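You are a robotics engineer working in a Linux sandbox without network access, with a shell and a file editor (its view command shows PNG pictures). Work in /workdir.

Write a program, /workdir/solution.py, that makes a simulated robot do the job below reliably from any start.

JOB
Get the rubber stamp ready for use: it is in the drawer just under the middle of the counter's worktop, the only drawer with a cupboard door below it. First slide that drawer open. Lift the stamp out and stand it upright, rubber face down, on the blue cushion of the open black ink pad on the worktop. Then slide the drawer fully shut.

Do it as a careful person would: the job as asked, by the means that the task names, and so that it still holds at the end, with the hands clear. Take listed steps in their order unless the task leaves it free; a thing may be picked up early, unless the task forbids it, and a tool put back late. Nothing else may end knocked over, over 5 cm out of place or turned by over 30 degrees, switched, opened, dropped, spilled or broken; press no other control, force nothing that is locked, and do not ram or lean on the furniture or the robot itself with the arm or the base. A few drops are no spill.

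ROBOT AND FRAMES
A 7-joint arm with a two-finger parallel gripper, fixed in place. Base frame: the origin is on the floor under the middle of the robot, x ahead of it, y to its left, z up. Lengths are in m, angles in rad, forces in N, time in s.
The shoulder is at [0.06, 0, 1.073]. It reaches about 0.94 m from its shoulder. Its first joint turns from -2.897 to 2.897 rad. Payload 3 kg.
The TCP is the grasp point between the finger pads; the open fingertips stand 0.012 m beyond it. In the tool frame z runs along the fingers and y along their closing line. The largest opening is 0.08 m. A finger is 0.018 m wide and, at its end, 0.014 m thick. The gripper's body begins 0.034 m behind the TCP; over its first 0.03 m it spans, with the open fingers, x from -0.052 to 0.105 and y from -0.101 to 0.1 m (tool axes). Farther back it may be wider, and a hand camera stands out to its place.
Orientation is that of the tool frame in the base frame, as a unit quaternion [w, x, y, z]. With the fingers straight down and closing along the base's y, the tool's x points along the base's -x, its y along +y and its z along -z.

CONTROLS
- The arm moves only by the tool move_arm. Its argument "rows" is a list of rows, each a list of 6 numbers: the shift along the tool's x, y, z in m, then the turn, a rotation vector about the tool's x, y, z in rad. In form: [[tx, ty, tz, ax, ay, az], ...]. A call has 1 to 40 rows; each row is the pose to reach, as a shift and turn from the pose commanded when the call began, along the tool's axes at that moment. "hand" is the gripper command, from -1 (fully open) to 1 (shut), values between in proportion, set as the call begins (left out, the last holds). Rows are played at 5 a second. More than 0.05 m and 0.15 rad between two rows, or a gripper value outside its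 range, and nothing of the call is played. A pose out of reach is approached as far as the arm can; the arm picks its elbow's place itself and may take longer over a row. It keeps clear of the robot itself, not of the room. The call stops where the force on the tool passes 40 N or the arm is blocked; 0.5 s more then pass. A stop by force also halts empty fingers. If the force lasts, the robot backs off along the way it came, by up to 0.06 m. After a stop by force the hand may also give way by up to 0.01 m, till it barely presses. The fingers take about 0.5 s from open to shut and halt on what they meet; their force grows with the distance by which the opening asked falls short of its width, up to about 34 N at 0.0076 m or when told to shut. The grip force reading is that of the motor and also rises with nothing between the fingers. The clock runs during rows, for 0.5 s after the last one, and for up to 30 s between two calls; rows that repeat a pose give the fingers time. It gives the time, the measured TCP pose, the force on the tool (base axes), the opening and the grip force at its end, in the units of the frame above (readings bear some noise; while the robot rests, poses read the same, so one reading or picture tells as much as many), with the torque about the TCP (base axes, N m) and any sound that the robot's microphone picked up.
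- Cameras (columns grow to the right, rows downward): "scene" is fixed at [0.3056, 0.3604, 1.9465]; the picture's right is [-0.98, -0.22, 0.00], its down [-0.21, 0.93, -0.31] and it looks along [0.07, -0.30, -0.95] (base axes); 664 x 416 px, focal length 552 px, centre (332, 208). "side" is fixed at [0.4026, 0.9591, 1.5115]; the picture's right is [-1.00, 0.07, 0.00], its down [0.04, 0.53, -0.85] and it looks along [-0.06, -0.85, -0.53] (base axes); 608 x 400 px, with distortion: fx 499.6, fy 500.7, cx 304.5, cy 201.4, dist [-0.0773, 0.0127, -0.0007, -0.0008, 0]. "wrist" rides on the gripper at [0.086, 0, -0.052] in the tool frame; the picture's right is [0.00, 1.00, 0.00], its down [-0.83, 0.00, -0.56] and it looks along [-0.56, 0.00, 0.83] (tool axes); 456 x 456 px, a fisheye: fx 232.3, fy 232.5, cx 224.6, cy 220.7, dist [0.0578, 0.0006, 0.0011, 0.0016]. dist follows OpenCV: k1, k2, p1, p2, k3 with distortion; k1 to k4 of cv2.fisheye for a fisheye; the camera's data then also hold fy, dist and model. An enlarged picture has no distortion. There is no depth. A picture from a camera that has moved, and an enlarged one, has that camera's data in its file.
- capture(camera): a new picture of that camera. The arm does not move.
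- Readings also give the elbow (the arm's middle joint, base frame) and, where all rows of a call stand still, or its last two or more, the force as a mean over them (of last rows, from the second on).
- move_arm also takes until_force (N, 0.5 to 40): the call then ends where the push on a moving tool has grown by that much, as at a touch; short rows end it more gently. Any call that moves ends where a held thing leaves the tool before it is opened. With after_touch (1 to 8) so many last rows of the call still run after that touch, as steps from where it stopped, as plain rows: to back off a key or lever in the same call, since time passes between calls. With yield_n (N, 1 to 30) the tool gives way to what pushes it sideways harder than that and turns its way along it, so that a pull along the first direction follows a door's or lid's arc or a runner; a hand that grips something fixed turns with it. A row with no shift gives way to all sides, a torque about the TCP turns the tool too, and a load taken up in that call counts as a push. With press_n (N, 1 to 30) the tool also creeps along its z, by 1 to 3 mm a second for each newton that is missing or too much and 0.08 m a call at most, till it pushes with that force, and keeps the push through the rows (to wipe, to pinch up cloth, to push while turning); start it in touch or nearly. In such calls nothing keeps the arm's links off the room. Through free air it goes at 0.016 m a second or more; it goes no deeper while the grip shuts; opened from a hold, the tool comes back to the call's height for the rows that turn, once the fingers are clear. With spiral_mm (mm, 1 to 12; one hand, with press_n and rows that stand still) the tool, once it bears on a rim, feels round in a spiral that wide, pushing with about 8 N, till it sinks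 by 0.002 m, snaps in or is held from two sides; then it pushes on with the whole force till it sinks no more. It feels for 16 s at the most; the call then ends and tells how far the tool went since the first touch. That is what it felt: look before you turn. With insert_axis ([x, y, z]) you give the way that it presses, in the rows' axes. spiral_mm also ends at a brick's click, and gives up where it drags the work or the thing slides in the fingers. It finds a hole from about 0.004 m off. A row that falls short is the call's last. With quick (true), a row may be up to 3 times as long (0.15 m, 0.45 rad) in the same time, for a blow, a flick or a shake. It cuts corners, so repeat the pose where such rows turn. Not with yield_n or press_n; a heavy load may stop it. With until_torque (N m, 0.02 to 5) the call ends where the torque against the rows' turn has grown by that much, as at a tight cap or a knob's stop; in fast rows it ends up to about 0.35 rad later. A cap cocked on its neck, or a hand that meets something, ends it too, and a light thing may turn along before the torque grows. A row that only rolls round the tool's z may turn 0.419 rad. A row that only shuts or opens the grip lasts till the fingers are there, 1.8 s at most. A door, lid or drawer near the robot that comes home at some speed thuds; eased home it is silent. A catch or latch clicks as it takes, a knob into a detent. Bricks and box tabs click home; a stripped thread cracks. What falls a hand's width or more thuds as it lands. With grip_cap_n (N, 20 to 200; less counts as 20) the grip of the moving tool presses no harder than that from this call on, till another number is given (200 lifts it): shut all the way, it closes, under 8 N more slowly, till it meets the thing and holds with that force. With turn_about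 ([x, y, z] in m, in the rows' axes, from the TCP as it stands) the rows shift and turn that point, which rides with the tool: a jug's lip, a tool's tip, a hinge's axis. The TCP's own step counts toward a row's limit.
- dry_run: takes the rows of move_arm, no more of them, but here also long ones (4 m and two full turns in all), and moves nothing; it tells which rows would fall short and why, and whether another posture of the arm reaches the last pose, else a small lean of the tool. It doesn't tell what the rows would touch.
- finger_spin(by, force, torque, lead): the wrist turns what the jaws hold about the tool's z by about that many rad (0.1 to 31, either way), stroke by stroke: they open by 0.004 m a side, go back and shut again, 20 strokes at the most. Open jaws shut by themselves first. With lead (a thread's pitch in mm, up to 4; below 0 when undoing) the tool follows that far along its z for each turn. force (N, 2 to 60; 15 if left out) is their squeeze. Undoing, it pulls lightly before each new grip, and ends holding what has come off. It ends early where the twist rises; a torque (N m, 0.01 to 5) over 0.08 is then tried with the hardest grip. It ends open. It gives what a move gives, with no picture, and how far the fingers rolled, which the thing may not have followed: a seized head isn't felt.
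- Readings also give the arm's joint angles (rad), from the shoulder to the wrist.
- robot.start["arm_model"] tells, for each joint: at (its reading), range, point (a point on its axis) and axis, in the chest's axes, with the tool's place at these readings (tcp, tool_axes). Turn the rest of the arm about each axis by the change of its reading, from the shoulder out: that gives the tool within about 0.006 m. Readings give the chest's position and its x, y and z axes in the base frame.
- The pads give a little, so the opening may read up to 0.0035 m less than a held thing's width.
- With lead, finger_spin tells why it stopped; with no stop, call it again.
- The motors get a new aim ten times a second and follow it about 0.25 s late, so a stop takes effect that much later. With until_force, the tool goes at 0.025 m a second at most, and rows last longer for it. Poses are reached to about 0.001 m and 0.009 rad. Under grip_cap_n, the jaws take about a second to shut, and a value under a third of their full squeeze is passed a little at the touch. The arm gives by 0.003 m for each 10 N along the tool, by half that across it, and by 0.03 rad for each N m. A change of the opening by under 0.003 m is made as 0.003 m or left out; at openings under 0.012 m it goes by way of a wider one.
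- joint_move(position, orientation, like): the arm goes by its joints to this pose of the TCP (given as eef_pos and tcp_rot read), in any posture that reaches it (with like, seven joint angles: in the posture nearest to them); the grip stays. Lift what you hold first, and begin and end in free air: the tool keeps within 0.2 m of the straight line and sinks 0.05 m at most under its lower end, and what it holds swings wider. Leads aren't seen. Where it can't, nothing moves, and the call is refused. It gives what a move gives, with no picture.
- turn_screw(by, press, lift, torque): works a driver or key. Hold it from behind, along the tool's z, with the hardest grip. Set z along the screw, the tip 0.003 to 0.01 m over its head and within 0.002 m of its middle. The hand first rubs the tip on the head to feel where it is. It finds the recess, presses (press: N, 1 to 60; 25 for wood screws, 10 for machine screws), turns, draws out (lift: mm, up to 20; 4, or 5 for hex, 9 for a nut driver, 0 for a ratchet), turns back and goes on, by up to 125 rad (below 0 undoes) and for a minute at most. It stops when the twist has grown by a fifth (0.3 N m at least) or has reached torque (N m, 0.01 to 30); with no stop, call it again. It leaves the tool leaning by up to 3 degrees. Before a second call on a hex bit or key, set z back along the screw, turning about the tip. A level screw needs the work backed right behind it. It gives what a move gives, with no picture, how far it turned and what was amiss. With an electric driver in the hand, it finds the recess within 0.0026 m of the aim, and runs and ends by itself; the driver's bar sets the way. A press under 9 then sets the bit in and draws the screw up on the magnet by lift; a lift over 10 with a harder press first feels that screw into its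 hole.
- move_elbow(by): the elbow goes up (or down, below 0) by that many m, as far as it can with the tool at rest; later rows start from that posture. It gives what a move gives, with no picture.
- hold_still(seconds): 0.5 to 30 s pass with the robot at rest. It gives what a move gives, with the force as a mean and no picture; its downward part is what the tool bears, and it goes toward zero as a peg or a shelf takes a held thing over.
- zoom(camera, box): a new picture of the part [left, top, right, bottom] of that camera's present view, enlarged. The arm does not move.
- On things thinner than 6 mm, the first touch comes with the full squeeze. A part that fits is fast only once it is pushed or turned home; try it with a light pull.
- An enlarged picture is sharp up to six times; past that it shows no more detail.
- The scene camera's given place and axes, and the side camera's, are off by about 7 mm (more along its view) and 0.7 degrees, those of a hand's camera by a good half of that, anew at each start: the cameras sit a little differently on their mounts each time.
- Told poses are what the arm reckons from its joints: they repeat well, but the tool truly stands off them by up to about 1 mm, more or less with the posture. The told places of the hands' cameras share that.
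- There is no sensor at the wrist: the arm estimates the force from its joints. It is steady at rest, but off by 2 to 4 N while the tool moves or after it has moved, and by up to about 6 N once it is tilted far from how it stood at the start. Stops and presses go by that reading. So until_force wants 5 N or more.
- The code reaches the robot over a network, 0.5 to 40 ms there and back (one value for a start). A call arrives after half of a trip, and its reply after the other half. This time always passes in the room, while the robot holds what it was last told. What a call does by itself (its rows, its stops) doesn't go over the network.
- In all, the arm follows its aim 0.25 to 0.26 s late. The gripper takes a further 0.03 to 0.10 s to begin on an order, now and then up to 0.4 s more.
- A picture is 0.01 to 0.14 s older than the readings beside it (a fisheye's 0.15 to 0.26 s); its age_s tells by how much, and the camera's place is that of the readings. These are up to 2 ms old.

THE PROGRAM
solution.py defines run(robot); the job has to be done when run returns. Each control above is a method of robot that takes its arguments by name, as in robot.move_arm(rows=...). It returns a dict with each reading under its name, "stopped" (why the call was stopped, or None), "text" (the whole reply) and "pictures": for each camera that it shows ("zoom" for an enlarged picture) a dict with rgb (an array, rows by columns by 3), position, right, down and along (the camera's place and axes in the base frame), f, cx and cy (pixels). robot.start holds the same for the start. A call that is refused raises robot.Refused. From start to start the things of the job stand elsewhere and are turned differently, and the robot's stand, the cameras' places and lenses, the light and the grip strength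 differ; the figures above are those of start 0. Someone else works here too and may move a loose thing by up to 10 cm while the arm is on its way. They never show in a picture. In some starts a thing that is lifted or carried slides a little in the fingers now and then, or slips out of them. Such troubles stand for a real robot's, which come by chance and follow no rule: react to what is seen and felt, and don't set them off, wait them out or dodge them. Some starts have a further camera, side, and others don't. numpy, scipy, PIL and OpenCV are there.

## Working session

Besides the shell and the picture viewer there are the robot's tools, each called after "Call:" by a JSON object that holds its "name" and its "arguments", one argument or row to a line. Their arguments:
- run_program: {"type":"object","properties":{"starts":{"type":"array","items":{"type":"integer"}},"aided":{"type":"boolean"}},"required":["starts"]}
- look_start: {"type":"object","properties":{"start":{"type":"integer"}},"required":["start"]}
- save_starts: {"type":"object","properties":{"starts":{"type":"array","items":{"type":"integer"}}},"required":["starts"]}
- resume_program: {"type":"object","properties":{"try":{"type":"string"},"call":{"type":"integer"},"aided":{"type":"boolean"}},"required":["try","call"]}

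Start 0 reads:
time_s: 0.0
eef_pos: [0.4403, 0.1581, 1.175]
tcp_rot: [0.001, 0.001, 1.0, 0.001]
contact_force: [0.0, 0.0, 0.0]
moment: [0.0, 0.0, 0.0]
finger_gap: 0.08
grasp_force: 0.1
joint angles: [0.363, -0.469, 0.026, 2.278, 0.012, 1.332, 0.384]
elbow: [-0.0058, -0.0221, 1.3921]
chest position: [0.0, -0.0, 1.0728]
chest axes: [[1.0, -0.0004, 0.0], [0.0004, 1.0, 0.0], [0.0, 0.0, 1.0]]
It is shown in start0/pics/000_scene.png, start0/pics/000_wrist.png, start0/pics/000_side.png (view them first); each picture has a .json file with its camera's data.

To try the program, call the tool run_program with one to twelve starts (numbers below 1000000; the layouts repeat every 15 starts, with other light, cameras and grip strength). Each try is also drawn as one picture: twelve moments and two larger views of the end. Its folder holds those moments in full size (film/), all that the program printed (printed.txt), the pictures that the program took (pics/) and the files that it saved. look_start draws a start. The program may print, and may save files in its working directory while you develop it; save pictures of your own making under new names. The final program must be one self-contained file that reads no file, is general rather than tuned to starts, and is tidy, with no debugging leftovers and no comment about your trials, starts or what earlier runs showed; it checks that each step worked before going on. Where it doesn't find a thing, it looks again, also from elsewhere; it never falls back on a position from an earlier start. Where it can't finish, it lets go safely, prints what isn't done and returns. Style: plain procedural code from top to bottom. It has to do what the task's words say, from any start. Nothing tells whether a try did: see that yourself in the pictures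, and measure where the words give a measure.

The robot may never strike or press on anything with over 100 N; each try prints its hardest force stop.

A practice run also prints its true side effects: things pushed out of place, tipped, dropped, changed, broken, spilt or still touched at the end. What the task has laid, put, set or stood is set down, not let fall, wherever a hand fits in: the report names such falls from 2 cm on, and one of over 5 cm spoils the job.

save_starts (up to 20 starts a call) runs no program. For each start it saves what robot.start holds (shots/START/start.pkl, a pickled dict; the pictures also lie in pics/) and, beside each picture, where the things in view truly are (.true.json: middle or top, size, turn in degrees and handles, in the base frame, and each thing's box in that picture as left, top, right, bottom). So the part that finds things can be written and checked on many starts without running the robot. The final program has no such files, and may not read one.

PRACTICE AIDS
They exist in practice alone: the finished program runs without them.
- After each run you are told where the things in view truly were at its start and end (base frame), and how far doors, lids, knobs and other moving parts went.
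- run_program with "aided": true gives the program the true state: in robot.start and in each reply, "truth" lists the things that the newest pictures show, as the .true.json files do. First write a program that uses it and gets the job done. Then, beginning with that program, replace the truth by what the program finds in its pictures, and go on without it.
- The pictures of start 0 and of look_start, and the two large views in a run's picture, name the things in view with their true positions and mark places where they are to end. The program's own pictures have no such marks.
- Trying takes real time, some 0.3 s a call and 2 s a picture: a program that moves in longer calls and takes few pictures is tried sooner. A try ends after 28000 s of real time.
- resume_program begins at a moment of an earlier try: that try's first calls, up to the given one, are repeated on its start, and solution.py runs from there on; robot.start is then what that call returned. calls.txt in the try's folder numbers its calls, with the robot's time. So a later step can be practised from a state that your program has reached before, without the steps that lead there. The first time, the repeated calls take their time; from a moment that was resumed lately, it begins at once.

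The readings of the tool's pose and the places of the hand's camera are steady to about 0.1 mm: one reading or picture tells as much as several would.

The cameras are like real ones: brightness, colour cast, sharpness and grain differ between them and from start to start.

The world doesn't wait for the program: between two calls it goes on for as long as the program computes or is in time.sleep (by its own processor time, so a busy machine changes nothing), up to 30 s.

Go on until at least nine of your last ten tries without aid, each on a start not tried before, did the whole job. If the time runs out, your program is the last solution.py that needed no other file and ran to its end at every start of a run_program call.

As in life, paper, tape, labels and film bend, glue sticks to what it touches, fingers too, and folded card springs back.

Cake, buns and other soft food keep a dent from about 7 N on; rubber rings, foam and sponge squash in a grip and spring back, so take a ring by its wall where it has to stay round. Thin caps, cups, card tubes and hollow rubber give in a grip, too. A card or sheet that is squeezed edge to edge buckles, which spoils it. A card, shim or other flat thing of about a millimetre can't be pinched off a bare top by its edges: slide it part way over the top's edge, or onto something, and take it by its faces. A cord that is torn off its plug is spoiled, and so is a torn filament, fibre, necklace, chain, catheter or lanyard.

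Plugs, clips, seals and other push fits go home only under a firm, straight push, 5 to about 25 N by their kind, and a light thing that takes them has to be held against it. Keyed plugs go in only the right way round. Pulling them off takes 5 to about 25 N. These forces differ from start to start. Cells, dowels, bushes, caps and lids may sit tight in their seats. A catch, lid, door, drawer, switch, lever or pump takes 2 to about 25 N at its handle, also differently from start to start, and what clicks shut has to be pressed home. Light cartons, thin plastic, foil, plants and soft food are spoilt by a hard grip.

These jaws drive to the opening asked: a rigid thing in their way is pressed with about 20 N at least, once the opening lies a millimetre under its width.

```bash
cd /workdir; ls -laR . | head -50; cat start0/pics/*.json; nproc; python3 -c "import cv2, numpy, scipy; print(cv2.__version__, numpy.__version__, scipy.__version__)"
```

```text
.:
total 16
drwxr-xr-x  4 agent agent 4096 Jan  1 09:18 .
drwxr-xr-x 22 root  root  4096 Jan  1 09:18 ..
drwxr-xr-x  2 agent agent 4096 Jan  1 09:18 pics
drwxr-xr-x  3 agent agent 4096 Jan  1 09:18 start0

./pics:
total 8
drwxr-xr-x 2 agent agent 4096 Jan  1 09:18 .
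drwxr-xr-x 4 agent agent 4096 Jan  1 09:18 ..

./start0:
total 12
drwxr-xr-x 3 agent agent 4096 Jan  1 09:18 .
drwxr-xr-x 4 agent agent 4096 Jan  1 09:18 ..
drwxr-xr-x 2 agent agent 4096 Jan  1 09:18 pics

./start0/pics:
total 1032
drwxr-xr-x 2 agent agent   4096 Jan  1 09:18 .
drwxr-xr-x 3 agent agent   4096 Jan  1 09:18 ..
-rw-r--r-- 1 agent agent    198 Jan  1  1970 000_scene.json
-rw-r--r-- 1 agent agent 382079 Jan  1  1970 000_scene.png
-rw-r--r-- 1 agent agent    278 Jan  1  1970 000_side.json
-rw-r--r-- 1 agent agent 353747 Jan  1  1970 000_side.png
-rw-r--r-- 1 agent agent    270 Jan  1  1970 000_wrist.json
-rw-r--r-- 1 agent agent 291883 Jan  1  1970 000_wrist.png
{"position": [0.3056, 0.3604, 1.9465], "right": [-0.9753, -0.2208, 0.0], "down": [-0.2102, 0.9287, -0.3054], "along": [0.0674, -0.2978, -0.9522], "f": 551.5, "cx": 332.0, "cy": 208.0, "age_s": 0.04}{"position": [0.4026, 0.9591, 1.5115], "right": [-0.9975, 0.0703, 0.0], "down": [0.0373, 0.5293, -0.8476], "along": [-0.0595, -0.8455, -0.5306], "f": 499.6, "cx": 304.5, "cy": 201.4, "fy": 500.7, "dist": [-0.0773, 0.0127, -0.0007, -0.0008, 0], "model": "radial", "age_s": 0.043}{"position": [0.3542, 0.1583, 1.2272], "right": [0.0015, 1.0, 0.0011], "down": [0.8255, -0.0018, 0.5644], "along": [0.5644, 0.0001, -0.8255], "f": 232.3, "cx": 224.6, "cy": 220.7, "fy": 232.5, "dist": [0.0578, 0.0006, 0.0011, 0.0016], "model": "fisheye", "age_s": 0.201}2
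4.12.0 2.3.5 1.16.1
```

View /workdir/start0/pics/000_scene.png

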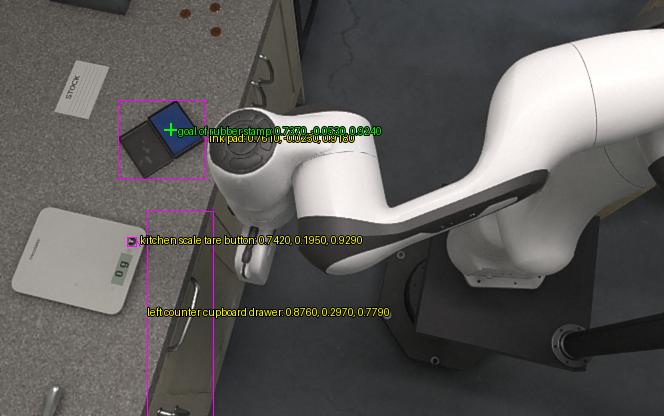

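View /workdir/start0/pics/000_wrist.png

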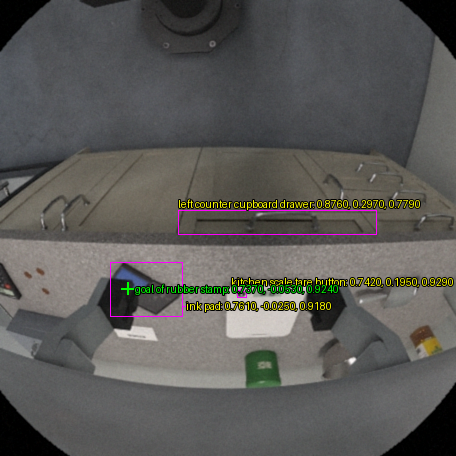

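View /workdir/start0/pics/000_side.png

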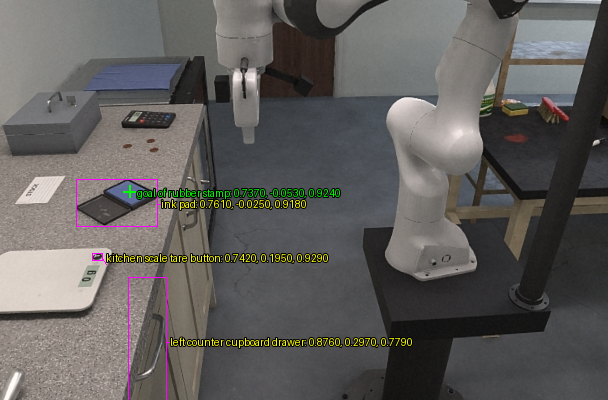

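Call:
{"name": "save_starts", "arguments": {
  "starts": [0,1,2,3,4,5,6,7,8,9,10,11,12,13,14,15,16,17,18,19]
}}

```text
shots/0: start.pkl, pics/000_scene.true.json, pics/000_wrist.true.json, pics/000_side.true.json
shots/1: start.pkl, pics/000_scene.true.json, pics/000_wrist.true.json, pics/000_side.true.json
shots/2: start.pkl, pics/000_scene.true.json, pics/000_wrist.true.json, pics/000_side.true.json
shots/3: start.pkl, pics/000_scene.true.json, pics/000_wrist.true.json, pics/000_side.true.json
shots/4: start.pkl, pics/000_scene.true.json, pics/000_wrist.true.json, pics/000_side.true.json
shots/5: start.pkl, pics/000_scene.true.json, pics/000_wrist.true.json, pics/000_side.true.json
shots/6: start.pkl, pics/000_scene.true.json, pics/000_wrist.true.json, pics/000_side.true.json
shots/7: start.pkl, pics/000_scene.true.json, pics/000_wrist.true.json, pics/000_side.true.json
shots/8: start.pkl, pics/000_scene.true.json, pics/000_wrist.true.json, pics/000_side.true.json
shots/9: start.pkl, pics/000_scene.true.json, pics/000_wrist.true.json, pics/000_side.true.json
shots/10: start.pkl, pics/000_scene.true.json, pics/000_wrist.true.json, pics/000_side.true.json
shots/11: start.pkl, pics/000_scene.true.json, pics/000_wrist.true.json, pics/000_side.true.json
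shots/12: start.pkl, pics/000_scene.true.json, pics/000_wrist.true.json, pics/000_side.true.json
shots/13: start.pkl, pics/000_scene.true.json, pics/000_wrist.true.json, pics/000_side.true.json
shots/14: start.pkl, pics/000_scene.true.json, pics/000_wrist.true.json, pics/000_side.true.json
shots/15: start.pkl, pics/000_scene.true.json, pics/000_wrist.true.json, pics/000_side.true.json
shots/16: start.pkl, pics/000_scene.true.json, pics/000_wrist.true.json, pics/000_side.true.json
shots/17: start.pkl, pics/000_scene.true.json, pics/000_wrist.true.json, pics/000_side.true.json
shots/18: start.pkl, pics/000_scene.true.json, pics/000_wrist.true.json, pics/000_side.true.json
shots/19: start.pkl, pics/000_scene.true.json, pics/000_wrist.true.json, pics/000_side.true.json
```

Call:
{"name": "look_start", "arguments": {
  "start": 1
}}

```text
time_s: 0.0
eef_pos: [0.3257, 0.4231, 1.1288]
tcp_rot: [0.0, 0.0, 1.0, 0.0]
contact_force: [0.0, 0.0, 0.0]
moment: [0.0, 0.0, 0.0]
finger_gap: 0.0799
grasp_force: 0.1
joint angles: [0.997, -0.182, 0.014, 2.126, 0.003, 1.199, 1.009]
elbow: [0.0721, 0.021, 1.3988]
chest position: [-0.0, -0.0, 1.0732]
chest axes: [[1.0, 0.0, 0.0], [0.0, 1.0, 0.0], [0.0, 0.0, 1.0]]
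pictures: runs/002_start1/pics/000_scene.png, runs/002_start1/pics/000_wrist.png, runs/002_start1/pics/000_side.png
```

```bash
cd /workdir; ls shots/0/pics; for f in shots/0/pics/*.true.json; do echo $f; cat $f; echo; done; python3 -c "
import pickle
d=pickle.load(open('shots/0/start.pkl','rb'))
for k,v in d.items():
    if k!='pictures': print(k,repr(v))
for k,v in d['pictures'].items():
    print(k,{a:(b if a!='rgb' else b.shape) for a,b in v.items()})
"
```

```text
000_scene.json
000_scene.png
000_scene.true.json
000_side.json
000_side.png
000_side.true.json
000_wrist.json
000_wrist.png
000_wrist.true.json
shots/0/pics/000_scene.true.json
{"time_s": 0.0, "things": [{"name": "left counter cupboard drawer", "centre": [0.876, 0.297, 0.779], "handles": [[0.628, 0.297, 0.796]], "moves": "slides", "axis": [-1.0, 0.0, 0.0], "now": 0.0, "shut_open": [0.0, 0.475], "box": [147, 211, 213, 416]}, {"name": "ink pad", "top": [0.737, -0.053, 0.924], "size": [0.096, 0.058], "yaw": -41.0}, {"name": "kitchen scale tare button", "centre": [0.742, 0.195, 0.929], "handles": [[0.742, 0.195, 0.931]], "moves": "slides", "axis": [0.0, 0.0, -1.0], "now": -0.0, "shut_open": [0.0, 0.002], "box": [127, 237, 136, 246]}, {"name": "ink pad", "centre": [0.761, -0.025, 0.918], "size": [0.11, 0.144, 0.016], "yaw": -41.0, "tilt": 0, "foot_top_z": [0.91, 0.926], "box": [118, 100, 205, 179]}]}
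shots/0/pics/000_side.true.json
{"time_s": 0.0, "things": [{"name": "left counter cupboard drawer", "centre": [0.876, 0.297, 0.779], "handles": [[0.628, 0.297, 0.796]], "moves": "slides", "axis": [-1.0, 0.0, 0.0], "now": 0.0, "shut_open": [0.0, 0.475], "box": [128, 277, 166, 409]}, {"name": "ink pad", "top": [0.737, -0.053, 0.924], "size": [0.096, 0.058], "yaw": -41.0}, {"name": "kitchen scale tare button", "centre": [0.742, 0.195, 0.929], "handles": [[0.742, 0.195, 0.931]], "moves": "slides", "axis": [0.0, 0.0, -1.0], "now": -0.0, "shut_open": [0.0, 0.002], "box": [92, 253, 102, 260]}, {"name": "ink pad", "centre": [0.761, -0.025, 0.918], "size": [0.11, 0.144, 0.016], "yaw": -41.0, "tilt": 0, "foot_top_z": [0.91, 0.926], "box": [76, 179, 157, 226]}]}
shots/0/pics/000_wrist.true.json
{"time_s": 0.0, "things": [{"name": "left counter cupboard drawer", "centre": [0.876, 0.297, 0.779], "handles": [[0.628, 0.297, 0.796]], "moves": "slides", "axis": [-1.0, 0.0, 0.0], "now": 0.0, "shut_open": [0.0, 0.475], "box": [178, 210, 376, 234]}, {"name": "ink pad", "top": [0.737, -0.053, 0.924], "size": [0.096, 0.058], "yaw": -41.0}, {"name": "kitchen scale tare button", "centre": [0.742, 0.195, 0.929], "handles": [[0.742, 0.195, 0.931]], "moves": "slides", "axis": [0.0, 0.0, -1.0], "now": -0.0, "shut_open": [0.0, 0.002], "box": [237, 291, 246, 297]}, {"name": "ink pad", "centre": [0.761, -0.025, 0.918], "size": [0.11, 0.144, 0.016], "yaw": -41.0, "tilt": 0, "foot_top_z": [0.91, 0.926], "box": [110, 262, 182, 316]}]}
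stopped None
text 'time_s: 0.0\neef_pos: [0.4403, 0.1581, 1.175]\ntcp_rot: [0.001, 0.001, 1.0, 0.001]\ncontact_force: [0.0, 0.0, 0.0]\nmoment: [0.0, 0.0, 0.0]\nfinger_gap: 0.08\ngrasp_force: 0.1\njoint angles: [0.363, -0.469, 0.026, 2.278, 0.012, 1.332, 0.384]\nelbow: [-0.0058, -0.0221, 1.3921]\nchest position: [0.0, -0.0, 1.0728]\nchest axes: [[1.0, -0.0004, 0.0], [0.0004, 1.0, 0.0], [0.0, 0.0, 1.0]]'
time_s 0.0
eef_pos [0.4403, 0.1581, 1.175]
tcp_rot [0.001, 0.001, 1.0, 0.001]
contact_force [0.0, 0.0, 0.0]
moment [0.0, 0.0, 0.0]
finger_gap 0.08
grasp_force 0.1
joint angles [0.363, -0.469, 0.026, 2.278, 0.012, 1.332, 0.384]
elbow [-0.0058, -0.0221, 1.3921]
chest position [0.0, -0.0, 1.0728]
chest axes [[1.0, -0.0004, 0.0], [0.0004, 1.0, 0.0], [0.0, 0.0, 1.0]]
arm_model {'at': [0.36216, -0.46897, 0.02653, 2.27713, 0.01274, 1.33116, 0.38467], 'range': [[-2.86234, 2.86234], [-1.72788, 1.72788], [-2.86234, 2.86234], [0.10472, 3.03687], [-2.86234, 2.86234], [-0.57596, 3.12414], [-3.64774, 2.07694]], 'point': [[0.06, 0.0, 0.0], [0.06, 0.0, 0.0], [-0.0735, -0.0506, 0.2819], [-0.0055, -0.0225, 0.3192], [0.3583, 0.1252, 0.3089], [0.3583, 0.1252, 0.3089], [0.4401, 0.1582, 0.2021]], 'axis': [[0.0, 0.0, 1.0], [-0.3543, 0.9351, 0.0], [-0.4226, -0.1601, 0.8921], [-0.3763, 0.9264, -0.012], [0.9015, 0.3631, -0.2354], [-0.3735, 0.9276, 0.0005], [0.0016, 0.0012, -1.0]], 'slides': [False, False, False, False, False, False, False], 'tcp': [0.4403, 0.1583, 0.1021], 'tool_axes': [[-1.0, 0.0018, -0.0016], [0.0018, 1.0, 0.0012], [0.0016, 0.0012, -1.0]]}
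scene {'position': array([0.3056, 0.3604, 1.9465]), 'right': array([-0.9753, -0.2208,  0.    ]), 'down': array([-0.2102,  0.9287, -0.3054]), 'along': array([ 0.0674, -0.2978, -0.9522]), 'f': 551.5, 'cx': 332.0, 'cy': 208.0, 'age_s': 0.04, 'rgb': (416, 664, 3)}
wrist {'position': array([0.3542, 0.1583, 1.2272]), 'right': array([0.0015, 1.    , 0.0011]), 'down': array([ 0.8255, -0.0018,  0.5644]), 'along': array([ 5.644e-01,  1.000e-04, -8.255e-01]), 'f': 232.3, 'cx': 224.6, 'cy': 220.7, 'fy': 232.5, 'dist': array([0.0578, 0.0006, 0.0011, 0.0016]), 'model': 'fisheye', 'age_s': 0.201, 'rgb': (456, 456, 3)}
side {'position': array([0.4026, 0.9591, 1.5115]), 'right': array([-0.9975,  0.0703,  0.    ]), 'down': array([ 0.0373,  0.5293, -0.8476]), 'along': array([-0.0595, -0.8455, -0.5306]), 'f': 499.6, 'cx': 304.5, 'cy': 201.4, 'fy': 500.7, 'dist': array([-0.0773,  0.0127, -0.0007, -0.0008,  0.    ]), 'model': 'radial', 'age_s': 0.043, 'rgb': (400, 608, 3)}
```

```bash
cd /workdir; mkdir -p mine; python3 -c "
import pickle, numpy as np, cv2
for cam in ['scene','wrist','side']:
    ims=[]
    for s in range(20):
        d=pickle.load(open(f'shots/{s}/start.pkl','rb'))
        p=d['pictures'].get(cam)
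        if cam=='scene': print(s,np.round(d['eef_pos'],3),np.round(d['tcp_rot'],3),[ (k,v['rgb'].shape, round(v['f'])) for k,v in d['pictures'].items()], p['position'])
        im=p['rgb'][:,:,::-1].copy() if p else np.zeros((400,600,3),np.uint8)
        im=cv2.resize(im,(456,456) if cam=='wrist' else (608,400))
        cv2.putText(im,str(s),(5,25),0,0.9,(0,255,255),2)
        ims.append(im)
    if cam=='wrist':
        cv2.imwrite(f'mine/all_{cam}.png',np.vstack([np.hstack(ims[i*4:i*4+4]) for i in range(4)]))
    else:
        cv2.imwrite(f'mine/all_{cam}.png',np.vstack([np.hstack(ims[i*3:i*3+3]) for i in range(5)]))
"
```

```text
0 [0.44  0.158 1.175] [0.001 0.001 1.    0.001] [('scene', (416, 664, 3), 552), ('wrist', (456, 456, 3), 232), ('side', (400, 608, 3), 500)] [0.3056 0.3604 1.9465]
1 [0.326 0.423 1.129] [0. 0. 1. 0.] [('scene', (416, 664, 3), 572), ('wrist', (456, 456, 3), 232), ('side', (400, 608, 3), 500)] [0.5965 0.1428 1.9702]
2 [0.35  0.336 1.136] [0. 0. 1. 0.] [('scene', (416, 664, 3), 572), ('wrist', (456, 456, 3), 232), ('side', (400, 608, 3), 420)] [0.1272 0.6661 2.2539]
3 [0.352 0.172 1.16 ] [ 0.    -0.002  1.     0.001] [('scene', (416, 664, 3), 353), ('wrist', (456, 456, 3), 232), ('side', (400, 608, 3), 500)] [0.2479 0.3967 2.0725]
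4 [ 0.426 -0.187  1.19 ] [ 0.    -0.001  1.     0.   ] [('scene', (416, 664, 3), 428), ('wrist', (456, 456, 3), 232), ('side', (400, 608, 3), 500)] [ 0.4923 -0.1999  1.9702]
5 [0.24  0.301 1.173] [0.    0.001 1.    0.001] [('scene', (416, 664, 3), 552), ('wrist', (456, 456, 3), 232), ('side', (400, 608, 3), 409)] [0.4098 0.6212 1.9416]
6 [0.27  0.272 1.218] [0.    0.001 1.    0.   ] [('scene', (416, 664, 3), 477), ('wrist', (456, 456, 3), 232), ('side', (400, 608, 3), 448)] [ 0.6147 -0.2482  1.9568]
7 [0.478 0.08  1.19 ] [ 0.    -0.001  1.     0.   ] [('scene', (416, 664, 3), 282), ('wrist', (456, 456, 3), 232), ('side', (400, 608, 3), 353)] [0.1949 0.3777 2.0092]
8 [0.166 0.454 1.217] [0.    0.001 1.    0.   ] [('scene', (416, 664, 3), 293), ('wrist', (456, 456, 3), 232), ('side', (400, 608, 3), 428)] [0.3341 0.2569 1.9436]
9 [0.447 0.072 1.112] [-0.001 -0.001  1.     0.   ] [('scene', (416, 664, 3), 498), ('wrist', (456, 456, 3), 232), ('side', (400, 608, 3), 500)] [0.4763 0.4755 2.0378]
10 [0.481 0.019 1.206] [ 0.001 -0.001  1.     0.   ] [('scene', (416, 664, 3), 410), ('wrist', (456, 456, 3), 232), ('side', (400, 608, 3), 416)] [0.1182 0.546  1.9352]
11 [0.235 0.482 1.109] [0.    0.001 1.    0.   ] [('scene', (416, 664, 3), 460), ('wrist', (456, 456, 3), 232), ('side', (400, 608, 3), 500)] [0.1236 0.4469 1.9678]
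12 [0.017 0.39  1.122] [0.    0.001 1.    0.   ] [('scene', (416, 664, 3), 271), ('wrist', (456, 456, 3), 232), ('side', (400, 608, 3), 347)] [0.1841 0.373  1.9759]
13 [0.183 0.356 1.14 ] [0. 0. 1. 0.] [('scene', (416, 664, 3), 572), ('wrist', (456, 456, 3), 232), ('side', (400, 608, 3), 500)] [0.2874 0.6294 2.0504]
14 [-0.025  0.402  1.171] [0.    0.002 1.    0.   ] [('scene', (416, 664, 3), 572), ('wrist', (456, 456, 3), 232), ('side', (400, 608, 3), 500)] [0.3686 0.0903 1.9221]
15 [ 0.453 -0.117  1.163] [0. 0. 1. 0.] [('scene', (416, 664, 3), 568), ('wrist', (456, 456, 3), 232), ('side', (400, 608, 3), 500)] [0.3588 0.2451 1.9732]
16 [ 0.384 -0.037  1.155] [0. 0. 1. 0.] [('scene', (416, 664, 3), 572), ('wrist', (456, 456, 3), 232), ('side', (400, 608, 3), 449)] [ 0.3947 -0.237   1.9329]
17 [0.385 0.406 1.175] [0. 0. 1. 0.] [('scene', (416, 664, 3), 489), ('wrist', (456, 456, 3), 232), ('side', (400, 608, 3), 389)] [-0.0043  0.6021  2.2438]
18 [0.327 0.398 1.214] [0. 0. 1. 0.] [('scene', (416, 664, 3), 572), ('wrist', (456, 456, 3), 232), ('side', (400, 608, 3), 500)] [ 0.2496 -0.071   2.0376]
19 [ 0.102 -0.479  1.145] [0. 0. 1. 0.] [('scene', (416, 664, 3), 539), ('wrist', (456, 456, 3), 232), ('side', (400, 608, 3), 407)] [ 0.0192 -0.2288  1.9905]
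```

View /workdir/mine/all_scene.png

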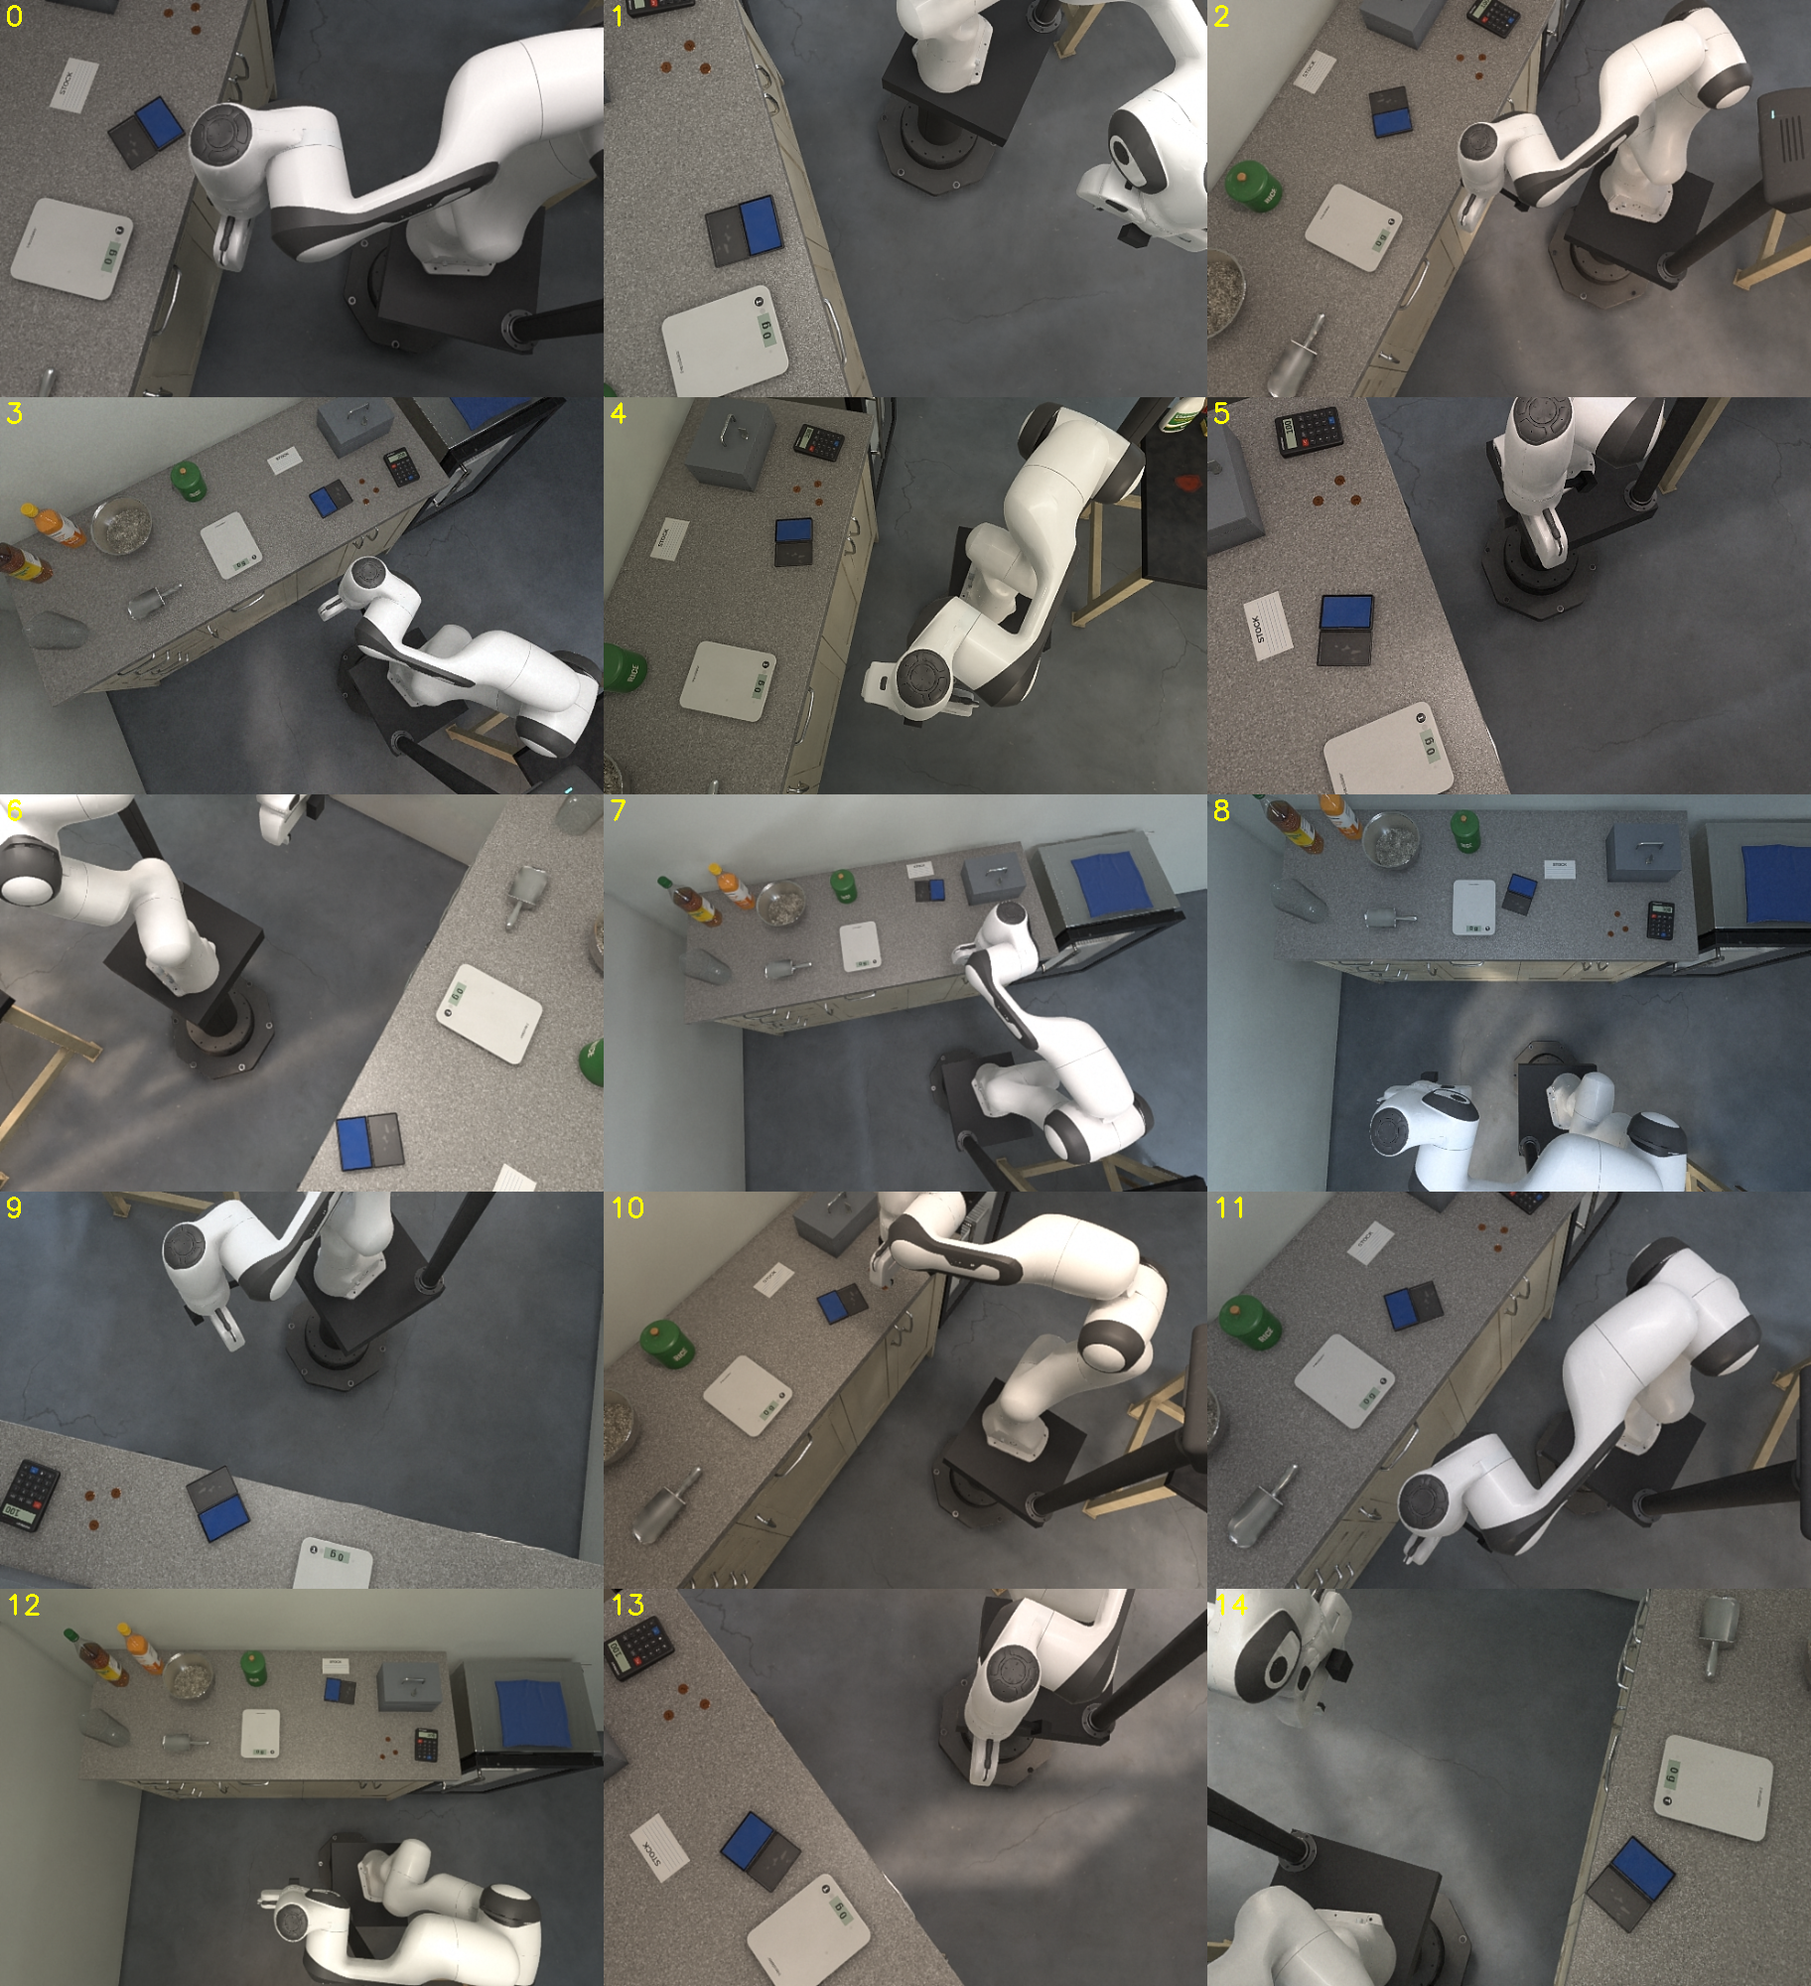

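View /workdir/mine/all_wrist.png

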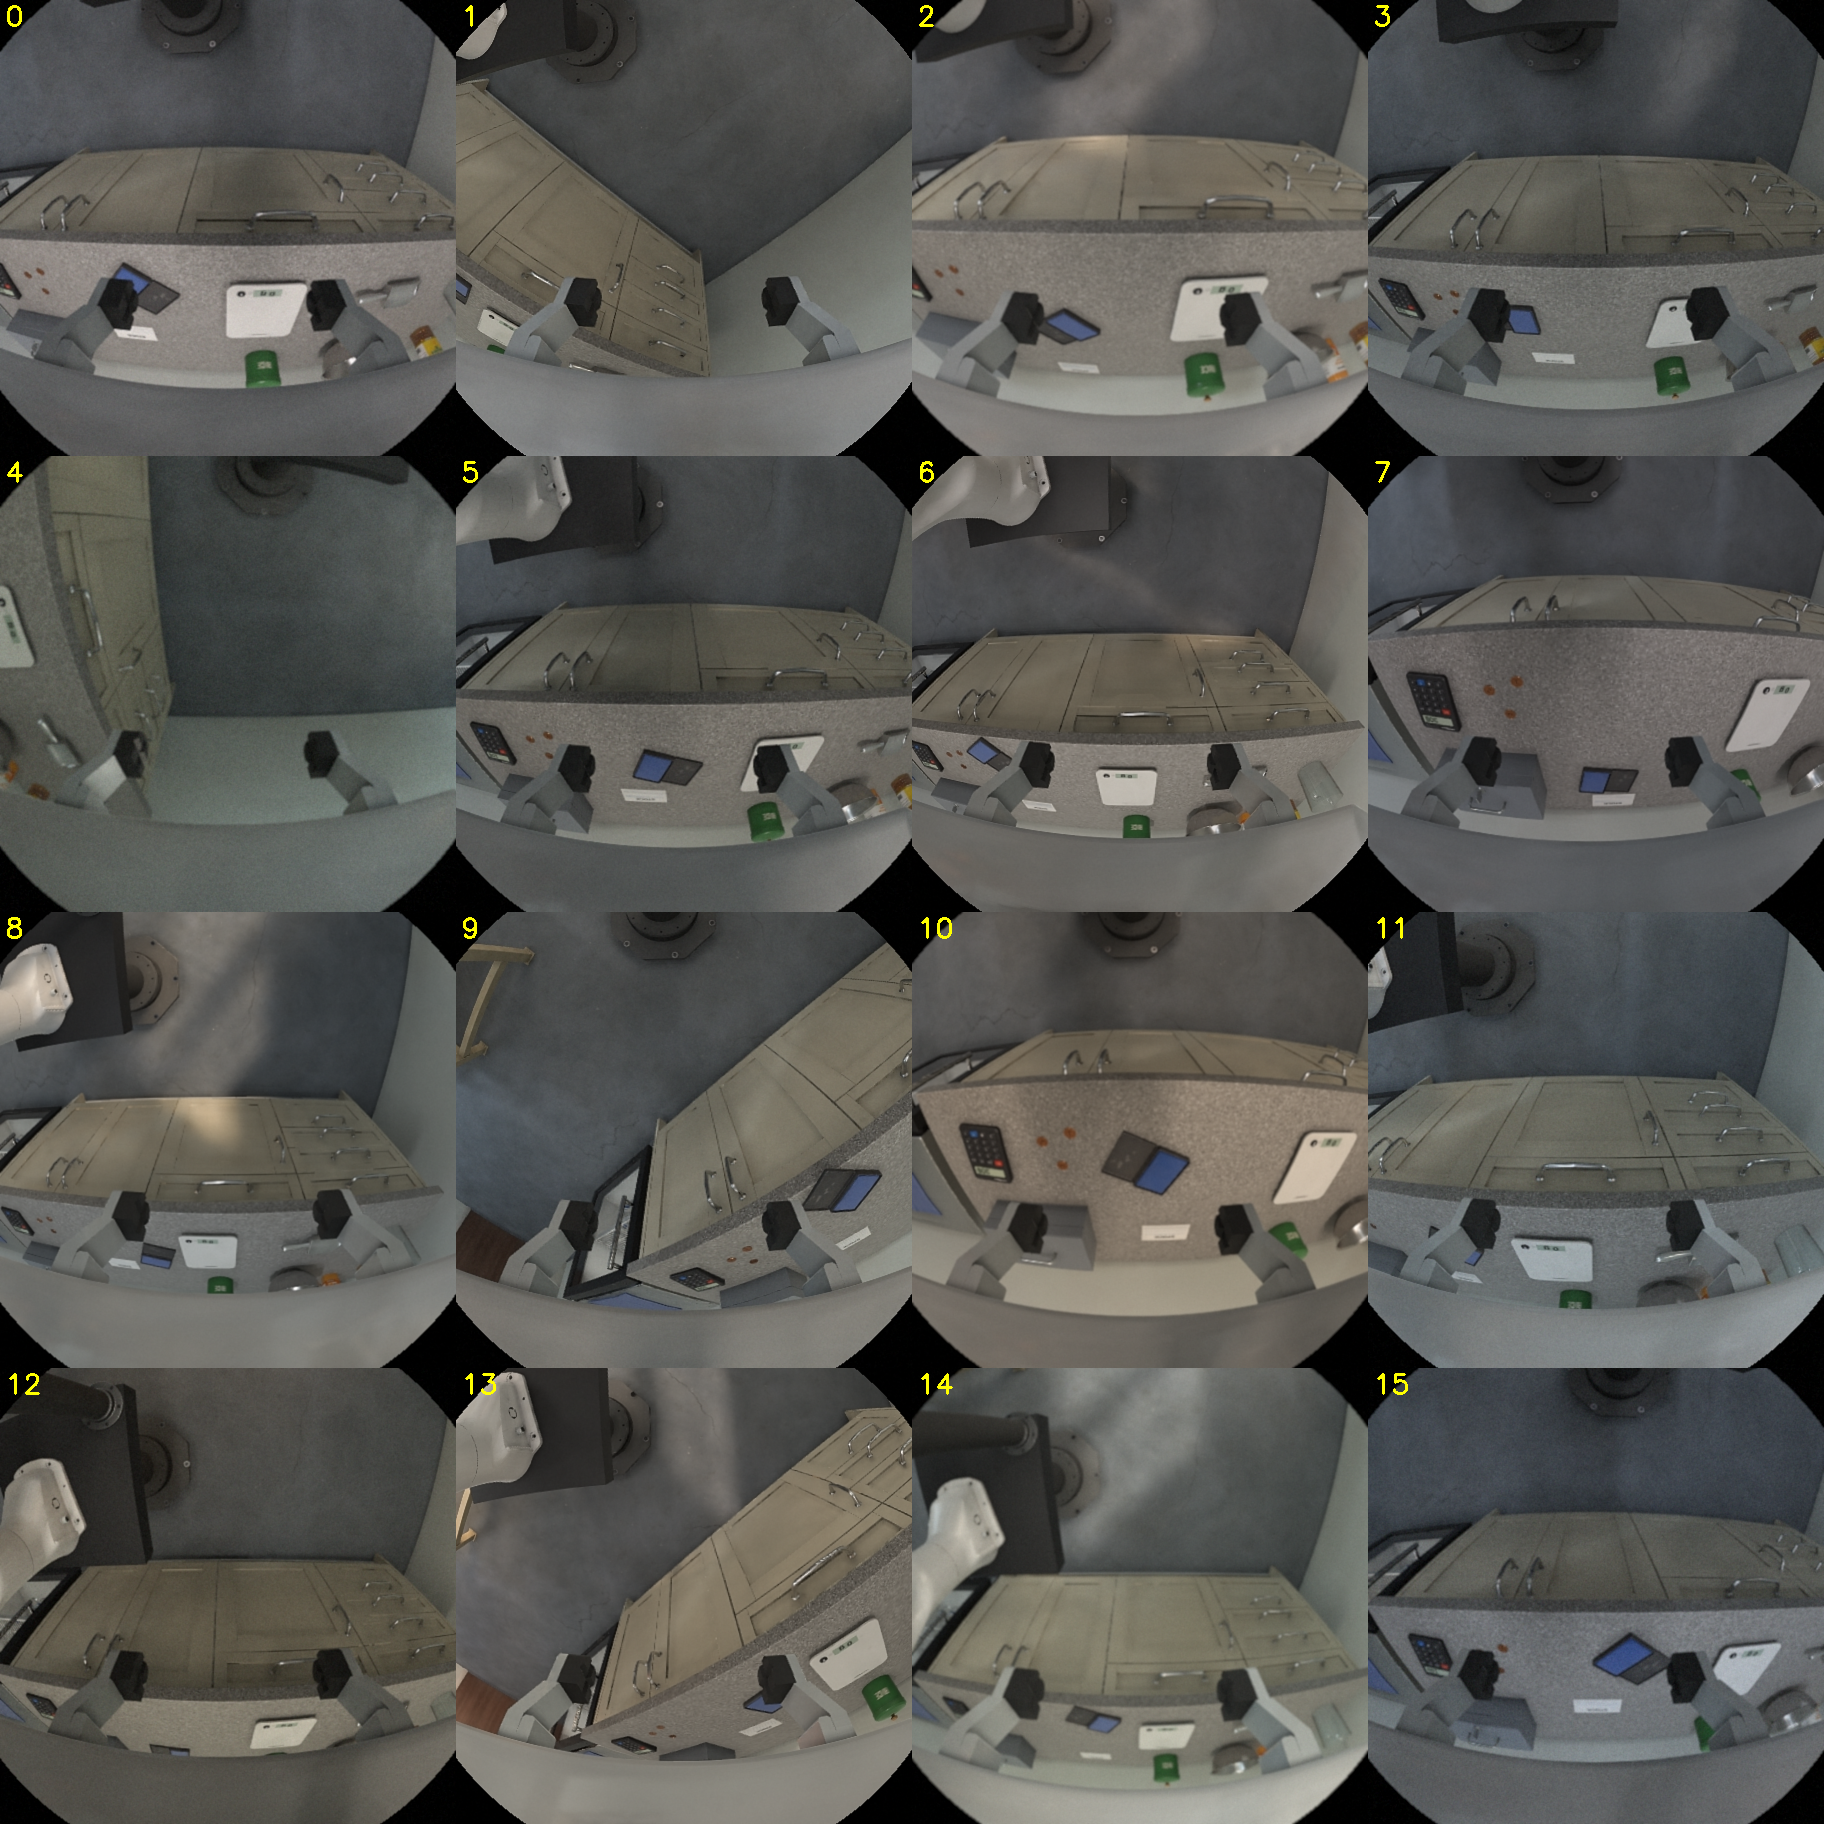

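```bash
cd /workdir; python3 -c "
import json,glob
for s in range(20):
    T={}
    for f in glob.glob(f'shots/{s}/pics/*.true.json'):
        for t in json.load(open(f))['things']:
            T[t['name']+('T' if 'top' in t else '')]=t
    print(s)
    for k,t in T.items():
        if 'tare' in k: continue
        print('   ',k,{a:b for a,b in t.items() if a not in('name','box','moves','now','tilt')})
"
```

```text
0
    left counter cupboard drawer {'centre': [0.876, 0.297, 0.779], 'handles': [[0.628, 0.297, 0.796]], 'axis': [-1.0, 0.0, 0.0], 'shut_open': [0.0, 0.475]}
    ink padT {'top': [0.737, -0.053, 0.924], 'size': [0.096, 0.058], 'yaw': -41.0}
    ink pad {'centre': [0.761, -0.025, 0.918], 'size': [0.11, 0.144, 0.016], 'yaw': -41.0, 'foot_top_z': [0.91, 0.926]}
1
    left counter cupboard drawer {'centre': [0.9, -0.126, 0.779], 'handles': [[0.725, 0.049, 0.796]], 'axis': [-0.71, 0.71, 0.0], 'shut_open': [0.0, 0.475]}
    ink padT {'top': [0.606, -0.173, 0.924], 'size': [0.096, 0.058], 'yaw': -138.0}
2
    left counter cupboard drawer {'centre': [0.726, 0.548, 0.779], 'handles': [[0.478, 0.548, 0.796]], 'axis': [-1.0, 0.0, 0.0], 'shut_open': [0.0, 0.475]}
    ink padT {'top': [0.736, 0.194, 0.924], 'size': [0.096, 0.058], 'yaw': -141.0}
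    kitchen scale {'centre': [0.678, 0.5, 0.919], 'size': [0.17, 0.22, 0.018], 'yaw': -90.0, 'foot_top_z': [0.91, 0.928]}
3
    left counter cupboard drawer {'centre': [0.826, 0.448, 0.779], 'handles': [[0.578, 0.448, 0.796]], 'axis': [-1.0, 0.0, 0.0], 'shut_open': [0.0, 0.475]}
    ink padT {'top': [0.754, 0.004, 0.924], 'size': [0.096, 0.058], 'yaw': -179.0}
4
    left counter cupboard drawer {'centre': [0.498, -0.725, 0.779], 'handles': [[0.498, -0.478, 0.796]], 'axis': [0.0, 1.0, 0.0], 'shut_open': [0.0, 0.475]}
    ink padT {'top': [0.009, -0.626, 0.924], 'size': [0.096, 0.058], 'yaw': -76.0}
5
    left counter cupboard drawer {'centre': [0.676, 0.598, 0.779], 'handles': [[0.428, 0.598, 0.796]], 'axis': [-1.0, 0.0, 0.0], 'shut_open': [0.0, 0.475]}
    ink padT {'top': [0.619, 0.238, 0.924], 'size': [0.096, 0.058], 'yaw': -22.0}
6
    left counter cupboard drawer {'centre': [0.876, 0.297, 0.779], 'handles': [[0.628, 0.297, 0.796]], 'axis': [-1.0, 0.0, 0.0], 'shut_open': [0.0, 0.475]}
    ink padT {'top': [0.688, -0.177, 0.924], 'size': [0.096, 0.058], 'yaw': -53.0}
7
    left counter cupboard drawer {'centre': [0.776, 0.548, 0.779], 'handles': [[0.528, 0.548, 0.796]], 'axis': [-1.0, 0.0, 0.0], 'shut_open': [0.0, 0.475]}
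    ink padT {'top': [0.944, 0.091, 0.924], 'size': [0.096, 0.058], 'yaw': -8.0}
    coin {'centre': [0.708, -0.08, 0.911], 'size': [0.024, 0.024, 0.002], 'yaw': -180.0, 'foot_top_z': [0.91, 0.912]}
8
    left counter cupboard drawer {'centre': [0.826, 0.447, 0.779], 'handles': [[0.578, 0.447, 0.796]], 'axis': [-1.0, 0.0, 0.0], 'shut_open': [0.0, 0.475]}
    ink padT {'top': [0.866, 0.205, 0.924], 'size': [0.096, 0.058], 'yaw': 71.0}
9
    left counter cupboard drawer {'centre': [0.55, 0.759, 0.779], 'handles': [[0.375, 0.584, 0.796]], 'axis': [-0.71, -0.71, 0.0], 'shut_open': [0.0, 0.475]}
    ink padT {'top': [0.672, 0.421, 0.924], 'size': [0.096, 0.058], 'yaw': 174.0}
    ink pad {'centre': [0.669, 0.385, 0.918], 'size': [0.11, 0.144, 0.016], 'yaw': 174.0, 'foot_top_z': [0.91, 0.926]}
10
    left counter cupboard drawer {'centre': [0.776, 0.497, 0.779], 'handles': [[0.528, 0.497, 0.796]], 'axis': [-1.0, 0.0, 0.0], 'shut_open': [0.0, 0.475]}
    ink padT {'top': [0.718, 0.07, 0.924], 'size': [0.096, 0.058], 'yaw': 153.0}
    coin {'centre': [0.708, -0.13, 0.911], 'size': [0.024, 0.024, 0.002], 'yaw': 180.0, 'foot_top_z': [0.91, 0.912]}
    ink pad {'centre': [0.702, 0.038, 0.918], 'size': [0.11, 0.144, 0.016], 'yaw': 153.0, 'foot_top_z': [0.91, 0.926]}
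11
    left counter cupboard drawer {'centre': [0.726, 0.447, 0.779], 'handles': [[0.478, 0.447, 0.796]], 'axis': [-1.0, 0.0, 0.0], 'shut_open': [0.0, 0.475]}
    ink padT {'top': [0.686, 0.162, 0.924], 'size': [0.096, 0.058], 'yaw': 145.0}
12
    left counter cupboard drawer {'centre': [0.676, 0.597, 0.779], 'handles': [[0.428, 0.597, 0.796]], 'axis': [-1.0, 0.0, 0.0], 'shut_open': [0.0, 0.475]}
    ink padT {'top': [0.838, 0.219, 0.924], 'size': [0.096, 0.058], 'yaw': 172.0}
13
    left counter cupboard drawer {'centre': [0.479, 0.83, 0.779], 'handles': [[0.304, 0.655, 0.796]], 'axis': [-0.71, -0.71, 0.0], 'shut_open': [0.0, 0.475]}
    ink padT {'top': [0.643, 0.587, 0.924], 'size': [0.096, 0.058], 'yaw': 61.0}
14
    left counter cupboard drawer {'centre': [0.726, 0.548, 0.779], 'handles': [[0.478, 0.548, 0.796]], 'axis': [-1.0, 0.0, 0.0], 'shut_open': [0.0, 0.475]}
    ink padT {'top': [0.571, 0.307, 0.924], 'size': [0.096, 0.058], 'yaw': 153.0}
15
    left counter cupboard drawer {'centre': [0.876, 0.297, 0.779], 'handles': [[0.628, 0.297, 0.796]], 'axis': [-1.0, 0.0, 0.0], 'shut_open': [0.0, 0.475]}
    ink padT {'top': [0.737, -0.053, 0.924], 'size': [0.096, 0.058], 'yaw': -41.0}
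    ink pad {'centre': [0.761, -0.025, 0.918], 'size': [0.11, 0.144, 0.016], 'yaw': -41.0, 'foot_top_z': [0.91, 0.926]}
    coin {'centre': [0.728, -0.3, 0.911], 'size': [0.024, 0.024, 0.002], 'yaw': -80.0, 'foot_top_z': [0.91, 0.912]}
16
    left counter cupboard drawer {'centre': [0.9, -0.126, 0.779], 'handles': [[0.725, 0.049, 0.796]], 'axis': [-0.71, 0.71, 0.0], 'shut_open': [0.0, 0.475]}
    ink padT {'top': [0.606, -0.173, 0.924], 'size': [0.096, 0.058], 'yaw': -138.0}
    ink pad {'centre': [0.63, -0.2, 0.918], 'size': [0.11, 0.144, 0.016], 'yaw': -138.0, 'foot_top_z': [0.91, 0.926]}
17
    left counter cupboard drawer {'centre': [0.726, 0.548, 0.779], 'handles': [[0.478, 0.548, 0.796]], 'axis': [-1.0, 0.0, 0.0], 'shut_open': [0.0, 0.475]}
    ink padT {'top': [0.736, 0.194, 0.924], 'size': [0.096, 0.058], 'yaw': -141.0}
    kitchen scale {'centre': [0.678, 0.5, 0.919], 'size': [0.17, 0.22, 0.018], 'yaw': -90.0, 'foot_top_z': [0.91, 0.928]}
18
    left counter cupboard drawer {'centre': [0.826, 0.447, 0.779], 'handles': [[0.578, 0.447, 0.796]], 'axis': [-1.0, 0.0, 0.0], 'shut_open': [0.0, 0.475]}
    ink padT {'top': [0.754, 0.004, 0.924], 'size': [0.096, 0.058], 'yaw': -179.0}
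19
    left counter cupboard drawer {'centre': [0.498, -0.725, 0.779], 'handles': [[0.498, -0.478, 0.796]], 'axis': [0.0, 1.0, 0.0], 'shut_open': [0.0, 0.475]}
    ink padT {'top': [0.009, -0.626, 0.924], 'size': [0.096, 0.058], 'yaw': -76.0}
    ink pad {'centre': [0.044, -0.617, 0.918], 'size': [0.11, 0.144, 0.016], 'yaw': -76.0, 'foot_top_z': [0.91, 0.926]}
    coin {'centre': [-0.13, -0.658, 0.911], 'size': [0.024, 0.024, 0.002], 'yaw': 90.0, 'foot_top_z': [0.91, 0.912]}
```

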